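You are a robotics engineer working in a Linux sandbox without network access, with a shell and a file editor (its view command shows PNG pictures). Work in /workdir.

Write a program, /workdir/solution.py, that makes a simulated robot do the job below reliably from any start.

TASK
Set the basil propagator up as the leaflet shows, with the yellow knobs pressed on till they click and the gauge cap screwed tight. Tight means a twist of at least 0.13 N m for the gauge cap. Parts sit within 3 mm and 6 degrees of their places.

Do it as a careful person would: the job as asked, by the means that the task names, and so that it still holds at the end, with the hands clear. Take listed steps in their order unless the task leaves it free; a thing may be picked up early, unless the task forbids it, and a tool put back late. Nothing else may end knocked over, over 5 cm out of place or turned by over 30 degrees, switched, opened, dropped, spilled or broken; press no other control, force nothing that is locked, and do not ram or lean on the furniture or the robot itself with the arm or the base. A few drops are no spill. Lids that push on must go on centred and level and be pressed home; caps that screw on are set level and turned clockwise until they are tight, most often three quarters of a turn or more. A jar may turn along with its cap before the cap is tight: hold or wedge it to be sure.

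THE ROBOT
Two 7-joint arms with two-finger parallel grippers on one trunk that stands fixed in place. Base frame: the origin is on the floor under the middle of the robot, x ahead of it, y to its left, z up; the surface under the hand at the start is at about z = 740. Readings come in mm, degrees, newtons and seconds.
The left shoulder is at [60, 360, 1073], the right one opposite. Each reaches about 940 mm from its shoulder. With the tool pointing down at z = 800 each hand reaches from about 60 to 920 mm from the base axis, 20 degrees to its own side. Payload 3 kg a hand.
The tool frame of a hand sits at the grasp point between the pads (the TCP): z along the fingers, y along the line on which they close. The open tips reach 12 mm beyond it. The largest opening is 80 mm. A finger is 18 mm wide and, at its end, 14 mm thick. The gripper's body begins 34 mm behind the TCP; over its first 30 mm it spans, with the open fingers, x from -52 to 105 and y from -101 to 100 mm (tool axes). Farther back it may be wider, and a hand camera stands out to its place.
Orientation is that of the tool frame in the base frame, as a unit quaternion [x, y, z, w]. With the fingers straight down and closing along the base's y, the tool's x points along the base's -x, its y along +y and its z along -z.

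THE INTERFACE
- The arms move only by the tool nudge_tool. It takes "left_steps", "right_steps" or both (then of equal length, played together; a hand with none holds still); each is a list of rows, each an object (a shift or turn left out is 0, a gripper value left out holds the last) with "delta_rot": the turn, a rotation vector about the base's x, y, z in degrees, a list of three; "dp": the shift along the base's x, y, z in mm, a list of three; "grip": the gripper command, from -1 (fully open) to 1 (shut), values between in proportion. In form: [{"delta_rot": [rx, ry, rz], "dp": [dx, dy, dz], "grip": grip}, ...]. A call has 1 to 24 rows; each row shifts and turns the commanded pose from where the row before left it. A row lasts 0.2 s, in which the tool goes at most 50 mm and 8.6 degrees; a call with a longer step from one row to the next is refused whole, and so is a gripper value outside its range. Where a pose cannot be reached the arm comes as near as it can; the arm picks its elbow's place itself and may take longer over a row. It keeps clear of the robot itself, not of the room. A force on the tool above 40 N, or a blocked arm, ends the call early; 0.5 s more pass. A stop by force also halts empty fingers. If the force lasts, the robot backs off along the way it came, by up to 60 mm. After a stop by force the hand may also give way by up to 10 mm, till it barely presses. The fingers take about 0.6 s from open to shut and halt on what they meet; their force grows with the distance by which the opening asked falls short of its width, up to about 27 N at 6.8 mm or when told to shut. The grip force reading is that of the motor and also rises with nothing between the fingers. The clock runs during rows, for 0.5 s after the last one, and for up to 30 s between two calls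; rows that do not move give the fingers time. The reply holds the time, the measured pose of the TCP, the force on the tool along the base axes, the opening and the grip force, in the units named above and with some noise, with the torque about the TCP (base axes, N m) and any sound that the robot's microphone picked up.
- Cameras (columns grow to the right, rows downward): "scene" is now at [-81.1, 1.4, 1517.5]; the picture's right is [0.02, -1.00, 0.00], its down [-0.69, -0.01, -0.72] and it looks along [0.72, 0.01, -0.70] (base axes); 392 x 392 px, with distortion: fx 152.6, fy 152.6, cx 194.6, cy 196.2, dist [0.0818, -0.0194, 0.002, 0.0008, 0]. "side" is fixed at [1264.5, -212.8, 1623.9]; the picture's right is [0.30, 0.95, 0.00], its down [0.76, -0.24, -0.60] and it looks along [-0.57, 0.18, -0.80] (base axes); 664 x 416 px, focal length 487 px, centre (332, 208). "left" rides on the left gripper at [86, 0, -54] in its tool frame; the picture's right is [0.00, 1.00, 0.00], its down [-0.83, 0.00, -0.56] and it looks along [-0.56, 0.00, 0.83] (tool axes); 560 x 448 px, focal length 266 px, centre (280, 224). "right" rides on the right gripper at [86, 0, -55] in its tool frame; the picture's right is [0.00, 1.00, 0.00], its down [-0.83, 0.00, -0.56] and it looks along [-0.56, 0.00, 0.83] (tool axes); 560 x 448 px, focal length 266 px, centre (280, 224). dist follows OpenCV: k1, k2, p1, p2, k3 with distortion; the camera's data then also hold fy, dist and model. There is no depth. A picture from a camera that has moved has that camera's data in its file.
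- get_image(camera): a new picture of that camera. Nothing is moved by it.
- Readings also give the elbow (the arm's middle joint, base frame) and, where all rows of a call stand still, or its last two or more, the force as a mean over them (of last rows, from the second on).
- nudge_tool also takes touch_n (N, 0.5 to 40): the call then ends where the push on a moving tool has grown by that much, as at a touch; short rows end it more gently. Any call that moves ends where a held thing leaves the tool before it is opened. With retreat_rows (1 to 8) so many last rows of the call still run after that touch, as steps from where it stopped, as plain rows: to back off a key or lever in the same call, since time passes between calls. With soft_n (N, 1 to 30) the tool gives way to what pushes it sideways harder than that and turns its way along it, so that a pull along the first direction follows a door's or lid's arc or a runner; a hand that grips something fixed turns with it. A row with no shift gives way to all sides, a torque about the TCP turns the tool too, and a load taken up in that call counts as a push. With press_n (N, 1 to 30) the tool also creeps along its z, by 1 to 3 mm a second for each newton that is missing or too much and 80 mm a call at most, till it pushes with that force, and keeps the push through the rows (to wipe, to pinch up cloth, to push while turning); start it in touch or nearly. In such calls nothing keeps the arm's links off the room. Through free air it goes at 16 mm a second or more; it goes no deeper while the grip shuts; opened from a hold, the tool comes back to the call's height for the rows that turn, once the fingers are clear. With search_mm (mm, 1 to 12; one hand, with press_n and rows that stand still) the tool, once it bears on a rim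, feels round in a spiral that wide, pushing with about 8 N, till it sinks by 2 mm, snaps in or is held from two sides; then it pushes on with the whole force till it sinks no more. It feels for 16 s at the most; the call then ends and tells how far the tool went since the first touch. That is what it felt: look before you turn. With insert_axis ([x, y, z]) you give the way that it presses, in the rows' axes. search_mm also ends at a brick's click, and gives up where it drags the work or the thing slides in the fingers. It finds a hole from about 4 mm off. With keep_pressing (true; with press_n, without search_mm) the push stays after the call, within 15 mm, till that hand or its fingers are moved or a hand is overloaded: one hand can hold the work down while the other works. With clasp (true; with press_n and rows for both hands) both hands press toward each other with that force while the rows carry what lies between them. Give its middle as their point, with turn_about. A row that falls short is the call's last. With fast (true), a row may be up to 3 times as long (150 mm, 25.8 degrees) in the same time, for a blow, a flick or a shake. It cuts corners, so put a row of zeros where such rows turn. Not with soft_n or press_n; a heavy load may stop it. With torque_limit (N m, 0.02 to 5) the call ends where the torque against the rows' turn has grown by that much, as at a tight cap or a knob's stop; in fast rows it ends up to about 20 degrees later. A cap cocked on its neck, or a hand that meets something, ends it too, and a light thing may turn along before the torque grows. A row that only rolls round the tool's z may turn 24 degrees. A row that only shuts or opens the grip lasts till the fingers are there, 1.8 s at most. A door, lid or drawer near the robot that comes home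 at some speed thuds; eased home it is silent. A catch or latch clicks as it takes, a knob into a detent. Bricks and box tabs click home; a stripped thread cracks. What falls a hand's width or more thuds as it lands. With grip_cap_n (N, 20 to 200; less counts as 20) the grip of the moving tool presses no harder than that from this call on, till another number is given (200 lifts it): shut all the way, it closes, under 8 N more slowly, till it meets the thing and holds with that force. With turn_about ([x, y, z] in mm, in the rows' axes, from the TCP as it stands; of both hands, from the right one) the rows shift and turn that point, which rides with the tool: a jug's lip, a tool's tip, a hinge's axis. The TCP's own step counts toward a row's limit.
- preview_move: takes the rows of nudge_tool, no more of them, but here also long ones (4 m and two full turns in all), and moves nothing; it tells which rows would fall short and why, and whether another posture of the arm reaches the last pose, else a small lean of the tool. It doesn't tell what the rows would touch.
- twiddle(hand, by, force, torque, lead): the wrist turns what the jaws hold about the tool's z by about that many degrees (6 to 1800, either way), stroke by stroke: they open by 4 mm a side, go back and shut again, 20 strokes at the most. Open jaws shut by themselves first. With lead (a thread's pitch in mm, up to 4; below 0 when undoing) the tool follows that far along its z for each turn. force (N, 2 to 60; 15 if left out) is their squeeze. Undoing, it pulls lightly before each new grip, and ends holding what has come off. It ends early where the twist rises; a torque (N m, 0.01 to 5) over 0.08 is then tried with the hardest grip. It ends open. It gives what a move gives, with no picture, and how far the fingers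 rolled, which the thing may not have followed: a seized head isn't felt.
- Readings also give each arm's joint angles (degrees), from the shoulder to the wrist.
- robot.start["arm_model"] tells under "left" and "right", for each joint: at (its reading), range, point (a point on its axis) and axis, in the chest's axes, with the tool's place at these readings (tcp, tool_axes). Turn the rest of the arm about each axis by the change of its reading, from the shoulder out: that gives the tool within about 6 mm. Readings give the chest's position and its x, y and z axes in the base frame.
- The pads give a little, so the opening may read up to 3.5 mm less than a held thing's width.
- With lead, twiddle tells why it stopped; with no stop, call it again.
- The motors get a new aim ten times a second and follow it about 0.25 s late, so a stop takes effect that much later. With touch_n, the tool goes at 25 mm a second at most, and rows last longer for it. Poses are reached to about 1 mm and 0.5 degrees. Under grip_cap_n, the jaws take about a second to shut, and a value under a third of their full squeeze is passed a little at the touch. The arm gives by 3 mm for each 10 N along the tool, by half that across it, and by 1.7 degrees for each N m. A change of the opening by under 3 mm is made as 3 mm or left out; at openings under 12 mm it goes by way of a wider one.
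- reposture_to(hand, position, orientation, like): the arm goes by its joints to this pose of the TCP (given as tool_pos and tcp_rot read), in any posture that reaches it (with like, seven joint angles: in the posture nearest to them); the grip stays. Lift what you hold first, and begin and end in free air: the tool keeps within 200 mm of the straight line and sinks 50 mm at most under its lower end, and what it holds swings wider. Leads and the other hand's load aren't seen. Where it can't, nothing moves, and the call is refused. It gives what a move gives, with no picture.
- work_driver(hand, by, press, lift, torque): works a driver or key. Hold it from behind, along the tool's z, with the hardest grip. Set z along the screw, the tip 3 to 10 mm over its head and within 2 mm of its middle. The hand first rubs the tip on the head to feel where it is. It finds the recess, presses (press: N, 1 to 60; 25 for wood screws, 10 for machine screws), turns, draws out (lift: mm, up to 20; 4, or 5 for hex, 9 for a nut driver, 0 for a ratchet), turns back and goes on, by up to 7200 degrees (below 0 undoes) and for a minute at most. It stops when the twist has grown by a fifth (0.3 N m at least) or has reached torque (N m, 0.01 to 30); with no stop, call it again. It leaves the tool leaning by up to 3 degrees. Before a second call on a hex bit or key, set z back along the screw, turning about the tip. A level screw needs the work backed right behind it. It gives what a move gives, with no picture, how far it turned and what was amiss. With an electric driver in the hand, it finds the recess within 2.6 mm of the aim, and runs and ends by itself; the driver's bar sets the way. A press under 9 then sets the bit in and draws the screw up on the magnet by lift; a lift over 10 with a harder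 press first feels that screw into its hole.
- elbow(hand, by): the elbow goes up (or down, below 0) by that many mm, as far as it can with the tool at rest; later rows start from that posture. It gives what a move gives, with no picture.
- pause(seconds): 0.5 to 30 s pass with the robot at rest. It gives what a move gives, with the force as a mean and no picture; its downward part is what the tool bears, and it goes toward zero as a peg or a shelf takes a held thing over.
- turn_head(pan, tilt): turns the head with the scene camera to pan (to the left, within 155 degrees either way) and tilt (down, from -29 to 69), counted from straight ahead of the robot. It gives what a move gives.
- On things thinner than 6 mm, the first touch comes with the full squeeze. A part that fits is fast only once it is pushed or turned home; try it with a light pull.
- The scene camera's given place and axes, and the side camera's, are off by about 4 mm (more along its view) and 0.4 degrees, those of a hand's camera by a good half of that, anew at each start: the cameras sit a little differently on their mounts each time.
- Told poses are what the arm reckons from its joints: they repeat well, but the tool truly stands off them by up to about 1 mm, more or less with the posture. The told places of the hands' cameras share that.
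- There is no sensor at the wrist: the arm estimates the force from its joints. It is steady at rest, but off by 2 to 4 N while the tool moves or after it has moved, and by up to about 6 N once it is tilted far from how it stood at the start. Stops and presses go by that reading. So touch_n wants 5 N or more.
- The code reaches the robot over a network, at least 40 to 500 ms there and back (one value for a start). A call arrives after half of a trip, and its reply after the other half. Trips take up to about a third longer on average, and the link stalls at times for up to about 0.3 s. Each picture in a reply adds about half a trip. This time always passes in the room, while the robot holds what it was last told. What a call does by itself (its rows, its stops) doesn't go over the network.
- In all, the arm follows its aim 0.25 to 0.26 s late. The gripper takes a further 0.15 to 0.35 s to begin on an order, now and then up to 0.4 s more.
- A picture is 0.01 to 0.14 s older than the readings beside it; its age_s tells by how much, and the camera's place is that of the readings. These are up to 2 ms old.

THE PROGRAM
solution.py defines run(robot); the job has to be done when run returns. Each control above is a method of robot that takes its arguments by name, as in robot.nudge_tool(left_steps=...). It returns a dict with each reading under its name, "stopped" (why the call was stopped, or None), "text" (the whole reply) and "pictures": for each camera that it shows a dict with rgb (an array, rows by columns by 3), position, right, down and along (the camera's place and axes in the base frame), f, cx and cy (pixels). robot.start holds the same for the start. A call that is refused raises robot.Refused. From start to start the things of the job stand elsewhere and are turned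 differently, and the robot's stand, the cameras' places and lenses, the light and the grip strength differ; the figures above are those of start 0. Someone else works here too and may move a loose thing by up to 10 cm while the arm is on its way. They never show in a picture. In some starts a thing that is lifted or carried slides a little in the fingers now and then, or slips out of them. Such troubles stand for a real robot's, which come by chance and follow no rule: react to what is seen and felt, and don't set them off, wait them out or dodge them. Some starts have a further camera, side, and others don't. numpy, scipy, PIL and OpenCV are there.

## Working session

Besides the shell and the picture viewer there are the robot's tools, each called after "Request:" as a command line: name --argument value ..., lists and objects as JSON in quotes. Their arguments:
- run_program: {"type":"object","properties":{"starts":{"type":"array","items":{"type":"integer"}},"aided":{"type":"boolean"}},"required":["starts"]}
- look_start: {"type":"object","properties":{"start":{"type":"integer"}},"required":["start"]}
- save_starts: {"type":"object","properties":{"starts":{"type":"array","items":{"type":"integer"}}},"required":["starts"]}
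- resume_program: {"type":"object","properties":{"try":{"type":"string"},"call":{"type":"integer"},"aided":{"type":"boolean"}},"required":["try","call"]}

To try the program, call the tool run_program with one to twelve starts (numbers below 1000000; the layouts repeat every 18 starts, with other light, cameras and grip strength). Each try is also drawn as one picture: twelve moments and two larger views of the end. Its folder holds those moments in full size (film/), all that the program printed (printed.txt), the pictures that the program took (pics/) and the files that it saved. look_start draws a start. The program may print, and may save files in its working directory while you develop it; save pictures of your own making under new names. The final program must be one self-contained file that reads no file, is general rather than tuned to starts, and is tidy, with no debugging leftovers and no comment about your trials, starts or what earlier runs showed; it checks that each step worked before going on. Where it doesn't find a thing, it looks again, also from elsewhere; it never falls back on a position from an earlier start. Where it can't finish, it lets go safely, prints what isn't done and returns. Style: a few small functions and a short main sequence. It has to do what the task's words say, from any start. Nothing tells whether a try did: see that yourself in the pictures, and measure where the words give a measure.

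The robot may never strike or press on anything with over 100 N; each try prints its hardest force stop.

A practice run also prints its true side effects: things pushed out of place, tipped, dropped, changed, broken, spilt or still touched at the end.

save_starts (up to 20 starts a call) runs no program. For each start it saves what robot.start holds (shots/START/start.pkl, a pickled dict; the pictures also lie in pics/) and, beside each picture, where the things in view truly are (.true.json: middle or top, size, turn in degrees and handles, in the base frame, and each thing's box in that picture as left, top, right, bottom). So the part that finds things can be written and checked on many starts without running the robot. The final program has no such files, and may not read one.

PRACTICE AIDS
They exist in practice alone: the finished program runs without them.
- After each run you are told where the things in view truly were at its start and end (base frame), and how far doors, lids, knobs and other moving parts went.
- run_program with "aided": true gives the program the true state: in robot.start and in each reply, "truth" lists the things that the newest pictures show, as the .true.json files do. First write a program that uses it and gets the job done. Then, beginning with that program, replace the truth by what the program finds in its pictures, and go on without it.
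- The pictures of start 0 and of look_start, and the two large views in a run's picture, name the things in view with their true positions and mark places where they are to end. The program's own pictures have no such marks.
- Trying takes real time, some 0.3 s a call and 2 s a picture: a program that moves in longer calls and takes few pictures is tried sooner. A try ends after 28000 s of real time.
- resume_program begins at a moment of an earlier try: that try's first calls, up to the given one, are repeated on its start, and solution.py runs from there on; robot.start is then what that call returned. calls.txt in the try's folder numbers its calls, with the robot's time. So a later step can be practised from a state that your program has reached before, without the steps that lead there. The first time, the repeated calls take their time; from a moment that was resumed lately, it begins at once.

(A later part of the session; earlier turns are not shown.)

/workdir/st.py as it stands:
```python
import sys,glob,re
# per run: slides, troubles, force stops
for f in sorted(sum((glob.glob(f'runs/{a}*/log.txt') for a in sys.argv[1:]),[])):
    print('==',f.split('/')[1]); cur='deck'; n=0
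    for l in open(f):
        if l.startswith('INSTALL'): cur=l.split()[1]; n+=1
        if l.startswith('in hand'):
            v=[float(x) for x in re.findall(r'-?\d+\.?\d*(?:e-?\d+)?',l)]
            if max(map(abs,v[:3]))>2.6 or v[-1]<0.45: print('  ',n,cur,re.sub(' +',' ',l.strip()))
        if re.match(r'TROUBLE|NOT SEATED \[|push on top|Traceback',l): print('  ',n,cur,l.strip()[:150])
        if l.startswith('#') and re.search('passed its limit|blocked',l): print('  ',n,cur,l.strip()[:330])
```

Request:
run_program --starts '[284,285,286,287,288,289,290,291,292,293,294,295]'

```text
start 284: the program ran to its end; ended at 1541 s after 834 calls; force stops 0; side effects: none; picture: runs/034_start284/film.png
truly, at the start (base frame, mm): propagator tank middle [694.0, -78.0, 778.0], turned 9.0 degrees; planting deck middle [681.0, 241.0, 758.0], turned -91.0 degrees; level float middle [862.0, 288.0, 796.0], turned -91.0 degrees; seedling pot middle [601.0, -262.0, 766.0], turned -91.0 degrees; basil seedling middle [599.0, -344.0, 780.0], turned 179.0 degrees; clear dome middle [597.0, -429.0, 776.0], turned -91.0 degrees; seedling pot middle [679.0, -264.0, 766.0], turned -91.0 degrees; basil seedling middle [677.0, -346.0, 780.0], turned -146.0 degrees; clear dome middle [675.0, -431.0, 776.0], turned -91.0 degrees; seedling pot middle [757.0, -266.0, 766.0], turned -91.0 degrees; basil seedling middle [755.0, -348.0, 780.0], turned -111.0 degrees; clear dome middle [753.0, -433.0, 776.0], turned -91.0 degrees; seedling pot middle [835.0, -268.0, 766.0], turned -91.0 degrees; basil seedling middle [833.0, -350.0, 780.0], turned -76.0 degrees; clear dome middle [831.0, -435.0, 776.0], turned -91.0 degrees; locking knob middle [896.0, 338.0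, 751.0], turned -57.0 degrees
truly, at the end (base frame, mm): propagator tank middle [630.0, -43.0, 778.0], turned 92.0 degrees; planting deck middle [631.0, -42.0, 814.0], turned -88.0 degrees; level float middle [630.0, -42.0, 793.0], turned -129.0 degrees; seedling pot middle [675.0, -93.0, 794.0], turned -68.0 degrees; basil seedling middle [667.0, 13.0, 811.0], turned -161.0 degrees; clear dome middle [591.0, -96.0, 838.0], turned -58.0 degrees; seedling pot middle [591.0, -96.0, 794.0], turned -145.0 degrees; basil seedling middle [675.0, -93.0, 811.0], turned -164.0 degrees; clear dome middle [587.0, 10.0, 838.0], turned -50.0 degrees; seedling pot middle [588.0, 10.0, 794.0], turned -4.0 degrees; basil seedling middle [587.0, 10.0, 811.0], turned -117.0 degrees; clear dome middle [674.0, -92.0, 838.0], turned -62.0 degrees; seedling pot middle [669.0, 13.0, 794.0], turned -107.0 degrees; basil seedling middle [591.0, -97.0, 811.0], turned -61.0 degrees; clear dome middle [669.0, 13.0, 838.0], turned -54.0 degrees; locking knob middle [558.0, 58.0, 814.0], turned -75.0 degrees
The propagator is set up.

start 285: the program ran to its end; ended at 1203 s after 755 calls; force stops 0; side effects: none; picture: runs/034_start285/film.png
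truly, at the start (base frame, mm): propagator tank middle [736.0, -60.0, 778.0], turned 86.0 degrees; planting deck middle [665.0, 237.0, 758.0], turned -87.0 degrees; level float middle [843.0, 295.0, 796.0], turned -87.0 degrees; seedling pot middle [593.0, -273.0, 766.0], turned -91.0 degrees; basil seedling middle [592.0, -355.0, 780.0], turned 179.0 degrees; clear dome middle [591.0, -440.0, 776.0], turned -91.0 degrees; seedling pot middle [671.0, -274.0, 766.0], turned -91.0 degrees; basil seedling middle [670.0, -356.0, 780.0], turned -146.0 degrees; clear dome middle [669.0, -441.0, 776.0], turned -91.0 degrees; seedling pot middle [749.0, -275.0, 766.0], turned -91.0 degrees; basil seedling middle [748.0, -357.0, 780.0], turned -111.0 degrees; clear dome middle [747.0, -442.0, 776.0], turned -91.0 degrees; seedling pot middle [827.0, -276.0, 766.0], turned -91.0 degrees; basil seedling middle [826.0, -358.0, 780.0], turned -76.0 degrees; clear dome middle [825.0, -443.0, 776.0], turned -91.0 degrees; locking knob middle [864.0, 363.0, 751.0], turned 92.0 degrees
truly, at the end (base frame, mm): propagator tank middle [626.0, -36.0, 778.0], turned 91.0 degrees; planting deck middle [626.0, -36.0, 814.0], turned -89.0 degrees; level float middle [626.0, -38.0, 793.0], turned -129.0 degrees; seedling pot middle [669.0, -87.0, 794.0], turned -65.0 degrees; basil seedling middle [668.0, 19.0, 811.0], turned -169.0 degrees; clear dome middle [585.0, -88.0, 838.0], turned -55.0 degrees; seedling pot middle [584.0, 16.0, 794.0], turned -64.0 degrees; basil seedling middle [669.0, -86.0, 811.0], turned -162.0 degrees; clear dome middle [584.0, 17.0, 838.0], turned -48.0 degrees; seedling pot middle [585.0, -89.0, 794.0], turned -151.0 degrees; basil seedling middle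 [585.0, 17.0, 811.0], turned -25.0 degrees; clear dome middle [669.0, -87.0, 838.0], turned -60.0 degrees; seedling pot middle [666.0, 19.0, 794.0], turned -114.0 degrees; basil seedling middle [587.0, -90.0, 811.0], turned -69.0 degrees; clear dome middle [666.0, 20.0, 838.0], turned -53.0 degrees; locking knob middle [692.0, 68.0, 814.0], turned 65.0 degrees
The propagator is set up.

start 286: the program ran to its end; ended at 1296 s after 791 calls; force stops 0; side effects: none; picture: runs/034_start286/film.png
truly, at the start (base frame, mm): propagator tank middle [791.0, -50.0, 778.0], turned -16.0 degrees; planting deck middle [684.0, 241.0, 758.0], turned -87.0 degrees; level float middle [861.0, 300.0, 796.0], turned -87.0 degrees; seedling pot middle [608.0, -273.0, 766.0], turned -91.0 degrees; basil seedling middle [607.0, -355.0, 780.0], turned 179.0 degrees; clear dome middle [605.0, -440.0, 776.0], turned -91.0 degrees; seedling pot middle [686.0, -274.0, 766.0], turned -91.0 degrees; basil seedling middle [685.0, -356.0, 780.0], turned -146.0 degrees; clear dome middle [683.0, -441.0, 776.0], turned -91.0 degrees; seedling pot middle [764.0, -276.0, 766.0], turned -91.0 degrees; basil seedling middle [763.0, -358.0, 780.0], turned -111.0 degrees; clear dome middle [761.0, -443.0, 776.0], turned -91.0 degrees; seedling pot middle [842.0, -277.0, 766.0], turned -91.0 degrees; basil seedling middle [841.0, -359.0, 780.0], turned -76.0 degrees; clear dome middle [839.0, -444.0, 776.0], turned -91.0 degrees; locking knob middle [828.0, 370.0, 751.0], turned -85.0 degrees
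truly, at the end (base frame, mm): propagator tank middle [638.0, -51.0, 778.0], turned 90.0 degrees; planting deck middle [639.0, -50.0, 814.0], turned -90.0 degrees; level float middle [637.0, -50.0, 793.0], turned -128.0 degrees; seedling pot middle [680.0, -104.0, 794.0], turned -68.0 degrees; basil seedling middle [680.0, 2.0, 811.0], turned -161.0 degrees; clear dome middle [597.0, -104.0, 838.0], turned -58.0 degrees; seedling pot middle [597.0, 2.0, 794.0], turned -7.0 degrees; basil seedling middle [681.0, -103.0, 811.0], turned -164.0 degrees; clear dome middle [598.0, 2.0, 838.0], turned -49.0 degrees; seedling pot middle [598.0, -104.0, 794.0], turned -152.0 degrees; basil seedling middle [598.0, 1.0, 811.0], turned -17.0 degrees; clear dome middle [680.0, -104.0, 838.0], turned -62.0 degrees; seedling pot middle [679.0, 3.0, 794.0], turned -115.0 degrees; basil seedling middle [597.0, -105.0, 811.0], turned -71.0 degrees; clear dome middle [680.0, 2.0, 838.0], turned -55.0 degrees; locking knob middle [570.0, 52.0, 814.0], turned 153.0 degrees
Trouble: the tank is not where it was seen.
Trouble: the tank could not be brought to its place.
The propagator is set up.

start 287: the program ran to its end; ended at 1142 s after 733 calls; force stops 0; side effects: none; picture: runs/034_start287/film.png
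truly, at the start (base frame, mm): propagator tank middle [782.0, -51.0, 778.0], turned 4.0 degrees; planting deck middle [667.0, 248.0, 758.0], turned -88.0 degrees; level float middle [845.0, 303.0, 796.0], turned -88.0 degrees; seedling pot middle [616.0, -267.0, 766.0], turned -92.0 degrees; basil seedling middle [614.0, -349.0, 780.0], turned 178.0 degrees; clear dome middle [611.0, -434.0, 776.0], turned -92.0 degrees; seedling pot middle [694.0, -270.0, 766.0], turned -92.0 degrees; basil seedling middle [692.0, -351.0, 780.0], turned -147.0 degrees; clear dome middle [689.0, -436.0, 776.0], turned -92.0 degrees; seedling pot middle [772.0, -272.0, 766.0], turned -92.0 degrees; basil seedling middle [770.0, -354.0, 780.0], turned -112.0 degrees; clear dome middle [767.0, -439.0, 776.0], turned -92.0 degrees; seedling pot middle [850.0, -274.0, 766.0], turned -92.0 degrees; basil seedling middle [847.0, -356.0, 780.0], turned -77.0 degrees; clear dome middle [845.0, -441.0, 776.0], turned -92.0 degrees; locking knob middle [870.0, 355.0, 751.0], turned 137.0 degrees
truly, at the end (base frame, mm): propagator tank middle [640.0, -38.0, 778.0], turned 91.0 degrees; planting deck middle [641.0, -37.0, 814.0], turned -89.0 degrees; level float middle [639.0, -36.0, 793.0], turned -128.0 degrees; seedling pot middle [681.0, 17.0, 794.0], turned -37.0 degrees; basil seedling middle [681.0, 18.0, 811.0], turned -162.0 degrees; clear dome middle [601.0, -93.0, 838.0], turned -58.0 degrees; seedling pot middle [683.0, -90.0, 794.0], turned -117.0 degrees; basil seedling middle [684.0, -90.0, 811.0], turned -164.0 degrees; clear dome middle [598.0, 14.0, 838.0], turned -50.0 degrees; seedling pot middle [599.0, 14.0, 794.0], turned -64.0 degrees; basil seedling middle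 [599.0, 15.0, 811.0], turned -18.0 degrees; clear dome middle [683.0, -90.0, 838.0], turned -62.0 degrees; seedling pot middle [601.0, -92.0, 794.0], turned -121.0 degrees; basil seedling middle [601.0, -92.0, 811.0], turned -61.0 degrees; clear dome middle [680.0, 16.0, 838.0], turned -55.0 degrees; locking knob middle [570.0, 63.0, 814.0], turned 109.0 degrees
The propagator is set up.

start 288: the program ran to its end; ended at 1404 s after 801 calls; force stops 0; side effects: none; picture: runs/034_start288/film.png
truly, at the start (base frame, mm): propagator tank middle [698.0, -28.0, 778.0], turned -175.0 degrees; planting deck middle [670.0, 291.0, 758.0], turned -90.0 degrees; level float middle [850.0, 341.0, 796.0], turned -90.0 degrees; seedling pot middle [633.0, -224.0, 766.0], turned -89.0 degrees; basil seedling middle [635.0, -306.0, 780.0], turned -179.0 degrees; clear dome middle [637.0, -391.0, 776.0], turned -89.0 degrees; seedling pot middle [711.0, -222.0, 766.0], turned -89.0 degrees; basil seedling middle [713.0, -304.0, 780.0], turned -144.0 degrees; clear dome middle [715.0, -389.0, 776.0], turned -89.0 degrees; seedling pot middle [789.0, -221.0, 766.0], turned -89.0 degrees; basil seedling middle [791.0, -303.0, 780.0], turned -109.0 degrees; clear dome middle [793.0, -388.0, 776.0], turned -89.0 degrees; seedling pot middle [867.0, -219.0, 766.0], turned -89.0 degrees; basil seedling middle [869.0, -301.0, 780.0], turned -74.0 degrees; clear dome middle [871.0, -386.0, 776.0], turned -89.0 degrees; locking knob middle [813.0, 418.0, 751.0], turned -134.0 degrees
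truly, at the end (base frame, mm): propagator tank middle [641.0, 11.0, 778.0], turned -89.0 degrees; planting deck middle [642.0, 12.0, 814.0], turned -88.0 degrees; level float middle [641.0, 11.0, 793.0], turned -128.0 degrees; seedling pot middle [681.0, 65.0, 794.0], turned -37.0 degrees; basil seedling middle [680.0, 66.0, 811.0], turned -169.0 degrees; clear dome middle [599.0, 63.0, 838.0], turned -47.0 degrees; seedling pot middle [685.0, -41.0, 794.0], turned -114.0 degrees; basil seedling middle [685.0, -41.0, 811.0], turned -162.0 degrees; clear dome middle [685.0, -39.0, 838.0], turned -59.0 degrees; seedling pot middle [599.0, 63.0, 794.0], turned -172.0 degrees; basil seedling middle [598.0, 64.0, 811.0], turned -25.0 degrees; clear dome middle [681.0, 65.0, 838.0], turned -52.0 degrees; seedling pot middle [602.0, -42.0, 794.0], turned -68.0 degrees; basil seedling middle [602.0, -42.0, 811.0], turned -68.0 degrees; clear dome middle [601.0, -43.0, 838.0], turned -57.0 degrees; locking knob middle [575.0, -94.0, 814.0], turned -179.0 degrees
The propagator is set up.

start 289: the program ran to its end; ended at 1415 s after 804 calls; force stops 0; side effects: none; picture: runs/034_start289/film.png
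truly, at the start (base frame, mm): propagator tank middle [761.0, -56.0, 778.0], turned -10.0 degrees; planting deck middle [649.0, 241.0, 758.0], turned -88.0 degrees; level float middle [827.0, 297.0, 796.0], turned -88.0 degrees; seedling pot middle [630.0, -282.0, 766.0], turned -90.0 degrees; basil seedling middle [630.0, -364.0, 780.0], turned -180.0 degrees; clear dome middle [630.0, -449.0, 776.0], turned -90.0 degrees; seedling pot middle [708.0, -282.0, 766.0], turned -90.0 degrees; basil seedling middle [708.0, -364.0, 780.0], turned -145.0 degrees; clear dome middle [708.0, -449.0, 776.0], turned -90.0 degrees; seedling pot middle [786.0, -281.0, 766.0], turned -90.0 degrees; basil seedling middle [786.0, -363.0, 780.0], turned -110.0 degrees; clear dome middle [786.0, -448.0, 776.0], turned -90.0 degrees; seedling pot middle [864.0, -281.0, 766.0], turned -90.0 degrees; basil seedling middle [864.0, -363.0, 780.0], turned -75.0 degrees; clear dome middle [864.0, -448.0, 776.0], turned -90.0 degrees; locking knob middle [804.0, 356.0, 751.0], turned 156.0 degrees
truly, at the end (base frame, mm): propagator tank middle [624.0, -38.0, 778.0], turned 90.0 degrees; planting deck middle [625.0, -37.0, 814.0], turned -90.0 degrees; level float middle [623.0, -38.0, 793.0], turned -118.0 degrees; seedling pot middle [667.0, 16.0, 794.0], turned -27.0 degrees; basil seedling middle [583.0, 16.0, 811.0], turned -93.0 degrees; clear dome middle [583.0, 16.0, 838.0], turned -45.0 degrees; seedling pot middle [665.0, -91.0, 794.0], turned -174.0 degrees; basil seedling middle [666.0, -91.0, 811.0], turned -161.0 degrees; clear dome middle [666.0, -91.0, 838.0], turned -58.0 degrees; seedling pot middle [584.0, 16.0, 794.0], turned -171.0 degrees; basil seedling middle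 [667.0, 15.0, 811.0], turned -98.0 degrees; clear dome middle [666.0, 16.0, 838.0], turned -51.0 degrees; seedling pot middle [584.0, -89.0, 794.0], turned -68.0 degrees; basil seedling middle [583.0, -90.0, 811.0], turned -67.0 degrees; clear dome middle [583.0, -88.0, 838.0], turned -56.0 degrees; locking knob middle [693.0, 65.0, 814.0], turned 60.0 degrees
The propagator is set up.

start 290: the program ran to its end; ended at 1112 s after 717 calls; force stops 0; side effects: none; picture: runs/034_start290/film.png
truly, at the start (base frame, mm): propagator tank middle [726.0, -75.0, 778.0], turned -168.0 degrees; planting deck middle [663.0, 238.0, 758.0], turned -89.0 degrees; level float middle [842.0, 290.0, 796.0], turned -89.0 degrees; seedling pot middle [623.0, -261.0, 766.0], turned -93.0 degrees; basil seedling middle [619.0, -343.0, 780.0], turned 177.0 degrees; clear dome middle [615.0, -428.0, 776.0], turned -93.0 degrees; seedling pot middle [701.0, -264.0, 766.0], turned -93.0 degrees; basil seedling middle [697.0, -346.0, 780.0], turned -148.0 degrees; clear dome middle [693.0, -431.0, 776.0], turned -93.0 degrees; seedling pot middle [779.0, -268.0, 766.0], turned -93.0 degrees; basil seedling middle [775.0, -350.0, 780.0], turned -113.0 degrees; clear dome middle [771.0, -435.0, 776.0], turned -93.0 degrees; seedling pot middle [857.0, -272.0, 766.0], turned -93.0 degrees; basil seedling middle [853.0, -354.0, 780.0], turned -78.0 degrees; clear dome middle [849.0, -439.0, 776.0], turned -93.0 degrees; locking knob middle [784.0, 329.0, 751.0], turned -179.0 degrees
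truly, at the end (base frame, mm): propagator tank middle [637.0, -45.0, 778.0], turned -91.0 degrees; planting deck middle [638.0, -46.0, 814.0], turned -91.0 degrees; level float middle [637.0, -46.0, 793.0], turned -121.0 degrees; seedling pot middle [680.0, 6.0, 794.0], turned -89.0 degrees; basil seedling middle [679.0, 7.0, 811.0], turned -173.0 degrees; clear dome middle [596.0, -97.0, 838.0], turned -60.0 degrees; seedling pot middle [678.0, -99.0, 794.0], turned -128.0 degrees; basil seedling middle [678.0, -99.0, 811.0], turned -166.0 degrees; clear dome middle [597.0, 9.0, 838.0], turned -52.0 degrees; seedling pot middle [597.0, 9.0, 794.0], turned -176.0 degrees; basil seedling middle [598.0, 9.0, 811.0], turned -29.0 degrees; clear dome middle [678.0, -99.0, 838.0], turned -63.0 degrees; seedling pot middle [595.0, -97.0, 794.0], turned -124.0 degrees; basil seedling middle [595.0, -97.0, 811.0], turned -72.0 degrees; clear dome middle [680.0, 7.0, 838.0], turned -56.0 degrees; locking knob middle [703.0, -149.0, 814.0], turned 144.0 degrees
Trouble: the pot is not where it was seen.
The propagator is set up.

start 291: the program ran to its end; ended at 1228 s after 794 calls; force stops 0; side effects: none; picture: runs/034_start291/film.png
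truly, at the start (base frame, mm): propagator tank middle [770.0, -13.0, 778.0], turned -90.0 degrees; planting deck middle [669.0, 292.0, 758.0], turned -92.0 degrees; level float middle [851.0, 334.0, 796.0], turned -92.0 degrees; seedling pot middle [597.0, -222.0, 766.0], turned -87.0 degrees; basil seedling middle [601.0, -304.0, 780.0], turned -177.0 degrees; clear dome middle [606.0, -389.0, 776.0], turned -87.0 degrees; seedling pot middle [675.0, -218.0, 766.0], turned -87.0 degrees; basil seedling middle [679.0, -300.0, 780.0], turned -142.0 degrees; clear dome middle [683.0, -385.0, 776.0], turned -87.0 degrees; seedling pot middle [753.0, -214.0, 766.0], turned -87.0 degrees; basil seedling middle [757.0, -296.0, 780.0], turned -107.0 degrees; clear dome middle [761.0, -381.0, 776.0], turned -87.0 degrees; seedling pot middle [831.0, -210.0, 766.0], turned -87.0 degrees; basil seedling middle [835.0, -292.0, 780.0], turned -72.0 degrees; clear dome middle [839.0, -377.0, 776.0], turned -87.0 degrees; locking knob middle [800.0, 409.0, 751.0], turned -170.0 degrees
truly, at the end (base frame, mm): propagator tank middle [625.0, 7.0, 778.0], turned -91.0 degrees; planting deck middle [625.0, 6.0, 814.0], turned -91.0 degrees; level float middle [624.0, 6.0, 793.0], turned -124.0 degrees; seedling pot middle [665.0, -47.0, 794.0], turned -64.0 degrees; basil seedling middle [667.0, 60.0, 811.0], turned -168.0 degrees; clear dome middle [582.0, -46.0, 838.0], turned -53.0 degrees; seedling pot middle [583.0, -46.0, 794.0], turned -149.0 degrees; basil seedling middle [666.0, -45.0, 811.0], turned -161.0 degrees; clear dome middle [585.0, 59.0, 838.0], turned -46.0 degrees; seedling pot middle [585.0, 59.0, 794.0], turned -11.0 degrees; basil seedling middle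 [584.0, 60.0, 811.0], turned -22.0 degrees; clear dome middle [664.0, -46.0, 838.0], turned -59.0 degrees; seedling pot middle [666.0, 59.0, 794.0], turned -115.0 degrees; basil seedling middle [585.0, -47.0, 811.0], turned -67.0 degrees; clear dome middle [666.0, 58.0, 838.0], turned -51.0 degrees; locking knob middle [558.0, 111.0, 814.0], turned 107.0 degrees
Trouble: the knob is not where it was seen.
The propagator is set up.

start 292: the program ran to its end; ended at 1470 s after 742 calls; force stops 0; side effects: none; picture: runs/034_start292/film.png
truly, at the start (base frame, mm): propagator tank middle [745.0, -21.0, 778.0], turned -85.0 degrees; planting deck middle [646.0, 290.0, 758.0], turned 86.0 degrees; level float middle [840.0, 344.0, 796.0], turned -92.0 degrees; seedling pot middle [586.0, -224.0, 766.0], turned -89.0 degrees; basil seedling middle [588.0, -306.0, 780.0], turned -179.0 degrees; clear dome middle [589.0, -391.0, 776.0], turned -89.0 degrees; seedling pot middle [664.0, -223.0, 766.0], turned -89.0 degrees; basil seedling middle [666.0, -305.0, 780.0], turned -144.0 degrees; clear dome middle [667.0, -390.0, 776.0], turned -89.0 degrees; seedling pot middle [742.0, -222.0, 766.0], turned -89.0 degrees; basil seedling middle [744.0, -304.0, 780.0], turned -109.0 degrees; clear dome middle [745.0, -389.0, 776.0], turned -89.0 degrees; seedling pot middle [820.0, -220.0, 766.0], turned -89.0 degrees; basil seedling middle [822.0, -302.0, 780.0], turned -74.0 degrees; clear dome middle [823.0, -387.0, 776.0], turned -89.0 degrees; locking knob middle [774.0, 300.0, 751.0], turned 13.0 degrees
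truly, at the end (base frame, mm): propagator tank middle [617.0, 5.0, 778.0], turned -90.0 degrees; planting deck middle [617.0, 6.0, 814.0], turned 90.0 degrees; level float middle [616.0, 6.0, 793.0], turned -123.0 degrees; seedling pot middle [658.0, -48.0, 794.0], turned -57.0 degrees; basil seedling middle [659.0, 58.0, 811.0], turned -170.0 degrees; clear dome middle [576.0, -48.0, 838.0], turned -54.0 degrees; seedling pot middle [576.0, -47.0, 794.0], turned -154.0 degrees; basil seedling middle [658.0, -48.0, 811.0], turned -161.0 degrees; clear dome middle [577.0, 57.0, 838.0], turned -47.0 degrees; seedling pot middle [577.0, 59.0, 794.0], turned -12.0 degrees; basil seedling middle [577.0, 57.0, 811.0], turned -25.0 degrees; clear dome middle [659.0, -49.0, 838.0], turned -59.0 degrees; seedling pot middle [659.0, 57.0, 794.0], turned -115.0 degrees; basil seedling middle [576.0, -48.0, 811.0], turned -69.0 degrees; clear dome middle [659.0, 57.0, 838.0], turned -52.0 degrees; locking knob middle [686.0, 108.0, 814.0], turned -92.0 degrees
The propagator is set up.

start 293: the program ran to its end; ended at 1336 s after 790 calls; force stops 0; side effects: none; picture: runs/034_start293/film.png
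truly, at the start (base frame, mm): propagator tank middle [779.0, -46.0, 778.0], turned -70.0 degrees; planting deck middle [667.0, 253.0, 758.0], turned -89.0 degrees; level float middle [846.0, 306.0, 796.0], turned -89.0 degrees; seedling pot middle [611.0, -274.0, 766.0], turned -86.0 degrees; basil seedling middle [618.0, -355.0, 780.0], turned -176.0 degrees; clear dome middle [624.0, -440.0, 776.0], turned -86.0 degrees; seedling pot middle [689.0, -268.0, 766.0], turned -86.0 degrees; basil seedling middle [695.0, -349.0, 780.0], turned -141.0 degrees; clear dome middle [702.0, -434.0, 776.0], turned -86.0 degrees; seedling pot middle [767.0, -261.0, 766.0], turned -86.0 degrees; basil seedling middle [773.0, -343.0, 780.0], turned -106.0 degrees; clear dome middle [780.0, -428.0, 776.0], turned -86.0 degrees; seedling pot middle [845.0, -255.0, 766.0], turned -86.0 degrees; basil seedling middle [851.0, -337.0, 780.0], turned -71.0 degrees; clear dome middle [858.0, -422.0, 776.0], turned -86.0 degrees; locking knob middle [874.0, 260.0, 751.0], turned 114.0 degrees
truly, at the end (base frame, mm): propagator tank middle [636.0, -27.0, 778.0], turned -90.0 degrees; planting deck middle [636.0, -27.0, 814.0], turned -90.0 degrees; level float middle [635.0, -27.0, 793.0], turned -129.0 degrees; seedling pot middle [678.0, 26.0, 794.0], turned -20.0 degrees; basil seedling middle [595.0, -81.0, 811.0], turned -169.0 degrees; clear dome middle [595.0, 27.0, 838.0], turned -41.0 degrees; seedling pot middle [595.0, -80.0, 794.0], turned -146.0 degrees; basil seedling middle [595.0, 27.0, 811.0], turned -56.0 degrees; clear dome middle [677.0, -78.0, 838.0], turned -55.0 degrees; seedling pot middle [595.0, 27.0, 794.0], turned -108.0 degrees; basil seedling middle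 [677.0, -79.0, 811.0], turned -122.0 degrees; clear dome middle [678.0, 26.0, 838.0], turned -48.0 degrees; seedling pot middle [677.0, -78.0, 794.0], turned -148.0 degrees; basil seedling middle [677.0, 27.0, 811.0], turned -60.0 degrees; clear dome middle [596.0, -80.0, 838.0], turned -53.0 degrees; locking knob middle [568.0, 76.0, 814.0], turned 90.0 degrees
The propagator is set up.

start 294: the program ran to its end; ended at 1232 s after 799 calls; force stops 0; side effects: none; picture: runs/034_start294/film.png
truly, at the start (base frame, mm): propagator tank middle [694.0, -96.0, 778.0], turned 29.0 degrees; planting deck middle [661.0, 198.0, 758.0], turned -92.0 degrees; level float middle [843.0, 242.0, 796.0], turned -92.0 degrees; seedling pot middle [620.0, -311.0, 766.0], turned -93.0 degrees; basil seedling middle [615.0, -393.0, 780.0], turned 177.0 degrees; clear dome middle [610.0, -478.0, 776.0], turned -93.0 degrees; seedling pot middle [698.0, -316.0, 766.0], turned -93.0 degrees; basil seedling middle [693.0, -398.0, 780.0], turned -148.0 degrees; clear dome middle [688.0, -483.0, 776.0], turned -93.0 degrees; seedling pot middle [776.0, -320.0, 766.0], turned -93.0 degrees; basil seedling middle [771.0, -402.0, 780.0], turned -113.0 degrees; clear dome middle [766.0, -487.0, 776.0], turned -93.0 degrees; seedling pot middle [853.0, -325.0, 766.0], turned -93.0 degrees; basil seedling middle [849.0, -407.0, 780.0], turned -78.0 degrees; clear dome middle [844.0, -491.0, 776.0], turned -93.0 degrees; locking knob middle [793.0, 240.0, 751.0], turned -168.0 degrees
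truly, at the end (base frame, mm): propagator tank middle [643.0, -93.0, 778.0], turned 89.0 degrees; planting deck middle [643.0, -93.0, 814.0], turned -90.0 degrees; level float middle [644.0, -92.0, 793.0], turned -134.0 degrees; seedling pot middle [685.0, -39.0, 794.0], turned -31.0 degrees; basil seedling middle [601.0, -146.0, 811.0], turned -168.0 degrees; clear dome middle [602.0, -145.0, 838.0], turned -59.0 degrees; seedling pot middle [604.0, -40.0, 794.0], turned -10.0 degrees; basil seedling middle [603.0, -39.0, 811.0], turned -154.0 degrees; clear dome middle [604.0, -40.0, 838.0], turned -51.0 degrees; seedling pot middle [602.0, -145.0, 794.0], turned -154.0 degrees; basil seedling middle [684.0, -145.0, 811.0], turned -121.0 degrees; clear dome middle [684.0, -146.0, 838.0], turned -64.0 degrees; seedling pot middle [684.0, -145.0, 794.0], turned -147.0 degrees; basil seedling middle [685.0, -40.0, 811.0], turned -58.0 degrees; clear dome middle [686.0, -40.0, 838.0], turned -57.0 degrees; locking knob middle [710.0, -197.0, 814.0], turned 170.0 degrees
The propagator is set up.

start 295: the program ran to its end; ended at 1474 s after 766 calls; force stops 0; side effects: none; picture: runs/034_start295/film.png
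truly, at the start (base frame, mm): propagator tank middle [716.0, 17.0, 778.0], turned -176.0 degrees; planting deck middle [670.0, 291.0, 758.0], turned -90.0 degrees; level float middle [850.0, 341.0, 796.0], turned -90.0 degrees; seedling pot middle [621.0, -201.0, 766.0], turned -95.0 degrees; basil seedling middle [614.0, -283.0, 780.0], turned 175.0 degrees; clear dome middle [607.0, -368.0, 776.0], turned -95.0 degrees; seedling pot middle [699.0, -208.0, 766.0], turned -95.0 degrees; basil seedling middle [692.0, -290.0, 780.0], turned -150.0 degrees; clear dome middle [685.0, -374.0, 776.0], turned -95.0 degrees; seedling pot middle [777.0, -214.0, 766.0], turned -95.0 degrees; basil seedling middle [770.0, -296.0, 780.0], turned -115.0 degrees; clear dome middle [762.0, -381.0, 776.0], turned -95.0 degrees; seedling pot middle [854.0, -221.0, 766.0], turned -95.0 degrees; basil seedling middle [847.0, -303.0, 780.0], turned -80.0 degrees; clear dome middle [840.0, -387.0, 776.0], turned -95.0 degrees; locking knob middle [882.0, 407.0, 751.0], turned 48.0 degrees
truly, at the end (base frame, mm): propagator tank middle [644.0, 4.0, 778.0], turned -89.0 degrees; planting deck middle [645.0, 3.0, 814.0], turned -89.0 degrees; level float middle [644.0, 5.0, 793.0], turned -129.0 degrees; seedling pot middle [684.0, 58.0, 794.0], turned -27.0 degrees; basil seedling middle [684.0, 58.0, 811.0], turned -179.0 degrees; clear dome middle [684.0, 57.0, 838.0], turned -63.0 degrees; seedling pot middle [688.0, -49.0, 794.0], turned -122.0 degrees; basil seedling middle [687.0, -49.0, 811.0], turned -170.0 degrees; clear dome middle [687.0, -50.0, 838.0], turned -67.0 degrees; seedling pot middle [602.0, 54.0, 794.0], turned -117.0 degrees; basil seedling middle [603.0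, 54.0, 811.0], turned -31.0 degrees; clear dome middle [602.0, 53.0, 838.0], turned -56.0 degrees; seedling pot middle [605.0, -51.0, 794.0], turned -125.0 degrees; basil seedling middle [605.0, -51.0, 811.0], turned -74.0 degrees; clear dome middle [604.0, -52.0, 838.0], turned -63.0 degrees; locking knob middle [578.0, -100.0, 814.0], turned 17.0 degrees
The propagator is set up.
```

```bash
cd /workdir; ls; wc -l src/*; python3 st.py 034 | head -80
```

```text
__pycache__
build.sh
caltest.py
core.py
core_016.py
dv.py
ed.py
ev.py
last.py
lg.sh
lg2.sh
lib0.py
meas.py
mont.py
pics
pt.py
runs
sg.py
sh2.py
shape.py
shots
solution.py
src
src_016
src_019
src_023
src_027
src_030
src_031
src_034
src_old
st.py
start0
summ.py
t_deck.py
t_ex.py
t_loc.py
t_rt.py
t_se.py
t_sh.py
t_thr.py
t_tray.py
t_zoom.py
tp.py
tp2.py
tq.py
tq2.py
tq3.py
tq4.py
tr.py
tr2.py
tr3.py
tr4.py
tr5.py
tv.py
v
x
zoom.py
   79 src/a_head.py
  110 src/b_parts.py
  206 src/c_see.py
  388 src/d_hand.py
  475 src/e_job.py
  142 src/f_steps.py
   81 src/z_dev.py
 1481 total
== 034_start284
== 034_start285
   13 seedling in hand [-0.5 0.1 -2.8] [ 3.8 -1.2] 0.89
== 034_start286
   0 deck TROUBLE the tank is not where it was seen 131.4
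   0 deck TROUBLE the tank could not be brought to its place 33.9
== 034_start287
== 034_start288
== 034_start289
   14 seedling in hand [ 0. 0.5 -2.7] [ 0.2 -2.2] 0.73
== 034_start290
   7 pot TROUBLE the pot is not where it was seen 550.0
== 034_start291
   1 knob TROUBLE the knob is not where it was seen 166.2
   14 seedling in hand [ 0.4 0.3 -2.8] [ 0.5 -0.5] 0.82
== 034_start292
== 034_start293
   13 seedling in hand [-0.6 -0.3 -2.7] [ 3.7 -0.4] 0.83
== 034_start294
   17 dome in hand [ 0.6 -0.2 4.1] [-1. 1.7] 0.74
   18 dome in hand [ 0.6 -0.1 7.5] [-0.4 1.4] 0.64
== 034_start295
   12 seedling in hand [-0. -0.2 -2.7] [-0.7 -3.3] 0.93
   15 dome in hand [ 0.8 -0.7 5. ] [-0.8 1.4] 0.78
```

```bash
cd /workdir; cat build.sh; cat src/a_head.py src/b_parts.py
```

```text
#!/bin/sh
cd /workdir; cat src/[a-y]_*.py > core.py
if [ "$1" = final ]; then cp core.py solution.py; else cat core.py src/z_dev.py $1 > solution.py; fi
python3 -m pyflakes core.py 2>/dev/null; python3 -m py_compile solution.py
"""Assemble the basil propagator in the order of its leaflet.

The right hand slides the tank to where both arms reach it. The left hand fits the deck, the
four knobs, the float and the gauge cap; the right hand fits the pots, seedlings and domes.
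Parts are found by fitting their outlines to the pictures of the hand cameras.
Units are mm, degrees and newtons. A pose is (x, y, z, yaw, tip about x, tip about y).
"""
from contextlib import suppress
from copy import copy
from dataclasses import dataclass, field, replace
from functools import cache
from itertools import product

import cv2
import numpy as np
from scipy.ndimage import gaussian_filter1d, map_coordinates
from scipy.spatial.transform import Rotation

TABLE, TRAY, RIM, DECK_TOP = 740.0, 744.0, 800.0, 805.0
UP = np.array([0.0, 0.0, 1.0])


class Trouble(Exception):
    """A step that could not be done."""


def require(condition, trouble):
    if not condition:
        raise Trouble(trouble)


def turn(x=0.0, y=0.0, z=0.0):
    return Rotation.from_rotvec([x, y, z], degrees=True).as_matrix()


def pose_at(x, y, z, yaw=0.0):
    return np.array([x, y, z, yaw, 0.0, 0.0])


def axes_of(pose):
    return turn(pose[4], pose[5]) @ turn(z=pose[3])


def direction(vector):
    return float(np.degrees(np.arctan2(vector[1], vector[0])))


def tipped(tilt, heading):
    """The tips about x and y that tilt the top of a part toward a heading."""
    return tilt * turn(z=heading)[:2, 1]


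def pose_of(position, axes):
    top = axes[:, 2]
    tips = tipped(direction((top[2], np.hypot(top[0], top[1]))), direction(top))
    return np.r_[position, direction(turn(*tips).T @ axes[:, 0]), tips]


def tilt_of(pose):
    return abs(wrap(np.hypot(pose[4], pose[5])))


def upright(pose):
    return tilt_of(pose) < 8


def placed(points, pose):
    """Points of a part, given from the middle of its foot, in the base frame."""
    return np.asarray(points) @ axes_of(pose).T + pose[:3]


def apart(a, b):
    return float(np.hypot(a[0] - b[0], a[1] - b[1]))


def wrap(angle, period=360.0):
    return (angle + period / 2) % period - period / 2


# ---------------------------------------------------------------- the parts

COLOURS = {'light': (0.33, 0.33, 0.33), 'dim': (-0.33, -0.33, -0.33), 'black': (0.5, -0.2, -1.0),
           'yellow': (0.5, 0.3, -0.8), 'red': (1.0, -0.6, -0.4), 'green': (-1.0, 2.0, -1.0),
           'blue': (-1.0, 0.0, 1.0), 'brown': (1.0, -0.3, -1.2)}


def ring(radius, z, x=0.0, y=0.0):
    a = np.linspace(0, 2 * np.pi, 32, endpoint=False)
    return np.c_[x + radius * np.cos(a), y + radius * np.sin(a), np.full(32, z)]


def corners(x, y):
    return [(x, y), (x, -y), (-x, -y), (-x, y)]


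def oblong(length, width, radius, z):
    return np.vstack([ring(radius, z, x, y) for x, y in corners(length / 2 - radius, width / 2 - radius)])


@dataclass
class Piece:
    """A convex piece of a part, spanned by level loops, or a hole that is seen through all its loops."""
    colour: str
    loops: list
    hole: bool = False


@dataclass(eq=False)
class Part:
    name: str
    pieces: list
    columns: list       # (x, y, radius, height) of upright cylinders that enclose it
    grasp: float        # height of the fingertips over its foot when it is held
    width: float        # its width there
    rests: tuple = (0,)     # tilts at which it can rest on a flat floor
    fallen: tuple = (360, 0, 0)     # the tilt from which another grasp and width hold, and those
    round: bool = True


@dataclass(eq=False)
class Thing:
    part: Part
    pose: np.ndarray


STUDS, POT_HOLES = corners(103, 68), corners(53, 41)
TANK = Part('tank', [Piece('green', [oblong(228, 158, 14, 60), oblong(227, 157, 14, 4)])]
            + [Piece('green', [ring(3.2, 60, *s), ring(3.2, 73, *s), ring(2, 76, *s)]) for s in STUDS],
            [(x, y, 16, 65) for x in range(-100, 101, 25) for y in range(-66, 67, 22) if abs(x) > 90 or abs(y) > 60],
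            0, 0, round=False)
TANK_WALL = (77.5, 0, 36)      # where the TCP holds the tank, from its middle
DECK = Part('deck', [Piece('light', [oblong(230, 160, 0.1, 5), oblong(230, 160, 0.1, 0)])]
            + [Piece('dim', [ring(22.5, 5, *h), ring(22.5, -0.7, *h)], True) for h in POT_HOLES]
            + [Piece('dim', [ring(4.2, 5, *s)], True) for s in STUDS],
            [(0, 0, 14.5, 28)], 10, 30, round=False)
STUD = Part('stud', [Piece('green', [ring(3.2, 0), ring(3.2, 8), ring(2, 11)])], [(0, 0, 3.2, 11)], 0, 0)
KNOB = Part('knob', [Piece('yellow', [ring(9, 0), ring(9, 13.7), ring(8, 14.7)]), Piece('dim', [ring(3.4, 0)], True)],
            [(0, 0, 9, 15)], 3.5, 18, (0, 90, 180))
FLOAT = Part('float', [Piece('red', [ring(6, 82.5), ring(6, 96), ring(5, 97.5)]), Piece('red', [ring(3, 30), ring(3, 82.5)]),
                       Piece('light', [ring(10, 0), ring(10, 25.5), ring(3, 30)])], [(0, 0, 10, 30), (0, 0, 6, 98)], 86.5, 12, (0, 93))
FLOAT_HEAD = Part('float', FLOAT.pieces[:1], FLOAT.columns, 0, 0)
TRAY_RIM = Part('tray', [Piece('dim', [oblong(320, 274, 14, 6), oblong(320, 274, 14, -2)])],
                [(x, y, 2, 8) for x in range(-162, 163, 6) for y in range(-138, 139, 6) if abs(x) > 160 or abs(y) > 136],
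                0, 0, round=False)
HOLDER = Part('holder', [], [(0, 0, 20, 18)], 0, 0)
CAP = Part('gauge cap', [Piece('blue', [ring(19, 0), ring(19, 15)]), Piece('blue', [ring(12.9, 54.6), ring(12.9, 57)])],
           [(0, 0, 19, 15), (0, 0, 13, 58)], 35, 28, (0, 98, 180), (120, 2, 38))
POT = Part('pot', [Piece('black', [ring(25.1, 33.7), ring(25.1, 44), ring(24, 45)]), Piece('dim', [ring(19.7, 45)], True),
                   Piece('black', [ring(18.8, 0), ring(20, 33.7)])], [(0, 0, 25.5, 45)], 34.5, 51, (0, 79, 180), (120, 8, 40))
POT_RIM = Part('pot', POT.pieces[:2], POT.columns, 0, 0)
SEEDLING = Part('seedling', [Piece('brown', [ring(14.7, 0.5), ring(16.9, 50)])], [(0, 0, 17, 73)], 41, 34.2, (0, 88), (45, 20, 34.2))
DOME = Part('dome', [Piece('dim', [ring(7, 50), ring(7, 61), ring(6, 62)]),
                     Piece('light', [ring(29.5, 0), ring(29.5, 45), ring(27, 49)])], [(0, 0, 30, 52), (0, 0, 7, 64)], 53, 14, (0, 90, 149), (120, 2, 59))


def points_of(part):
    return np.vstack([loop for piece in part.pieces for loop in piece.loops])


def lowest(part, pose):
    return placed(points_of(part), pose)[:, 2].min()


def middle(part, pose):
    return placed((0, 0, points_of(part)[:, 2].max() / 2), pose)


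def hold_on(part, pose):
    """The height over its foot to which the pads reach along a part, and its width there."""
    return part.fallen[1:] if tilt_of(pose) > part.fallen[0] else (part.grasp, part.width)


def tipping_angle(part):
    points = points_of(part)
    return direction((points[:, 2].max() / 2, points[points[:, 2] < 1, 0].max()))


def resting(part, axes, spot):
    """The pose of a part that is turned as `axes` tells and touches the floor with its middle over a spot."""
    pose = pose_of((0, 0, 0), axes)
    return pose_of(spot[:3] - np.r_[middle(part, pose)[:2], lowest(part, pose)], axes)


def squashed(part, width):
    """The part as it looks when the fingers press it to a width along its y."""
    scale = [1, min(1.0, (width + 0.5) / part.width) if part is POT else 1, 1]
    return replace(part, pieces=[replace(piece, loops=[loop * scale for loop in piece.loops]) for piece in part.pieces])
```

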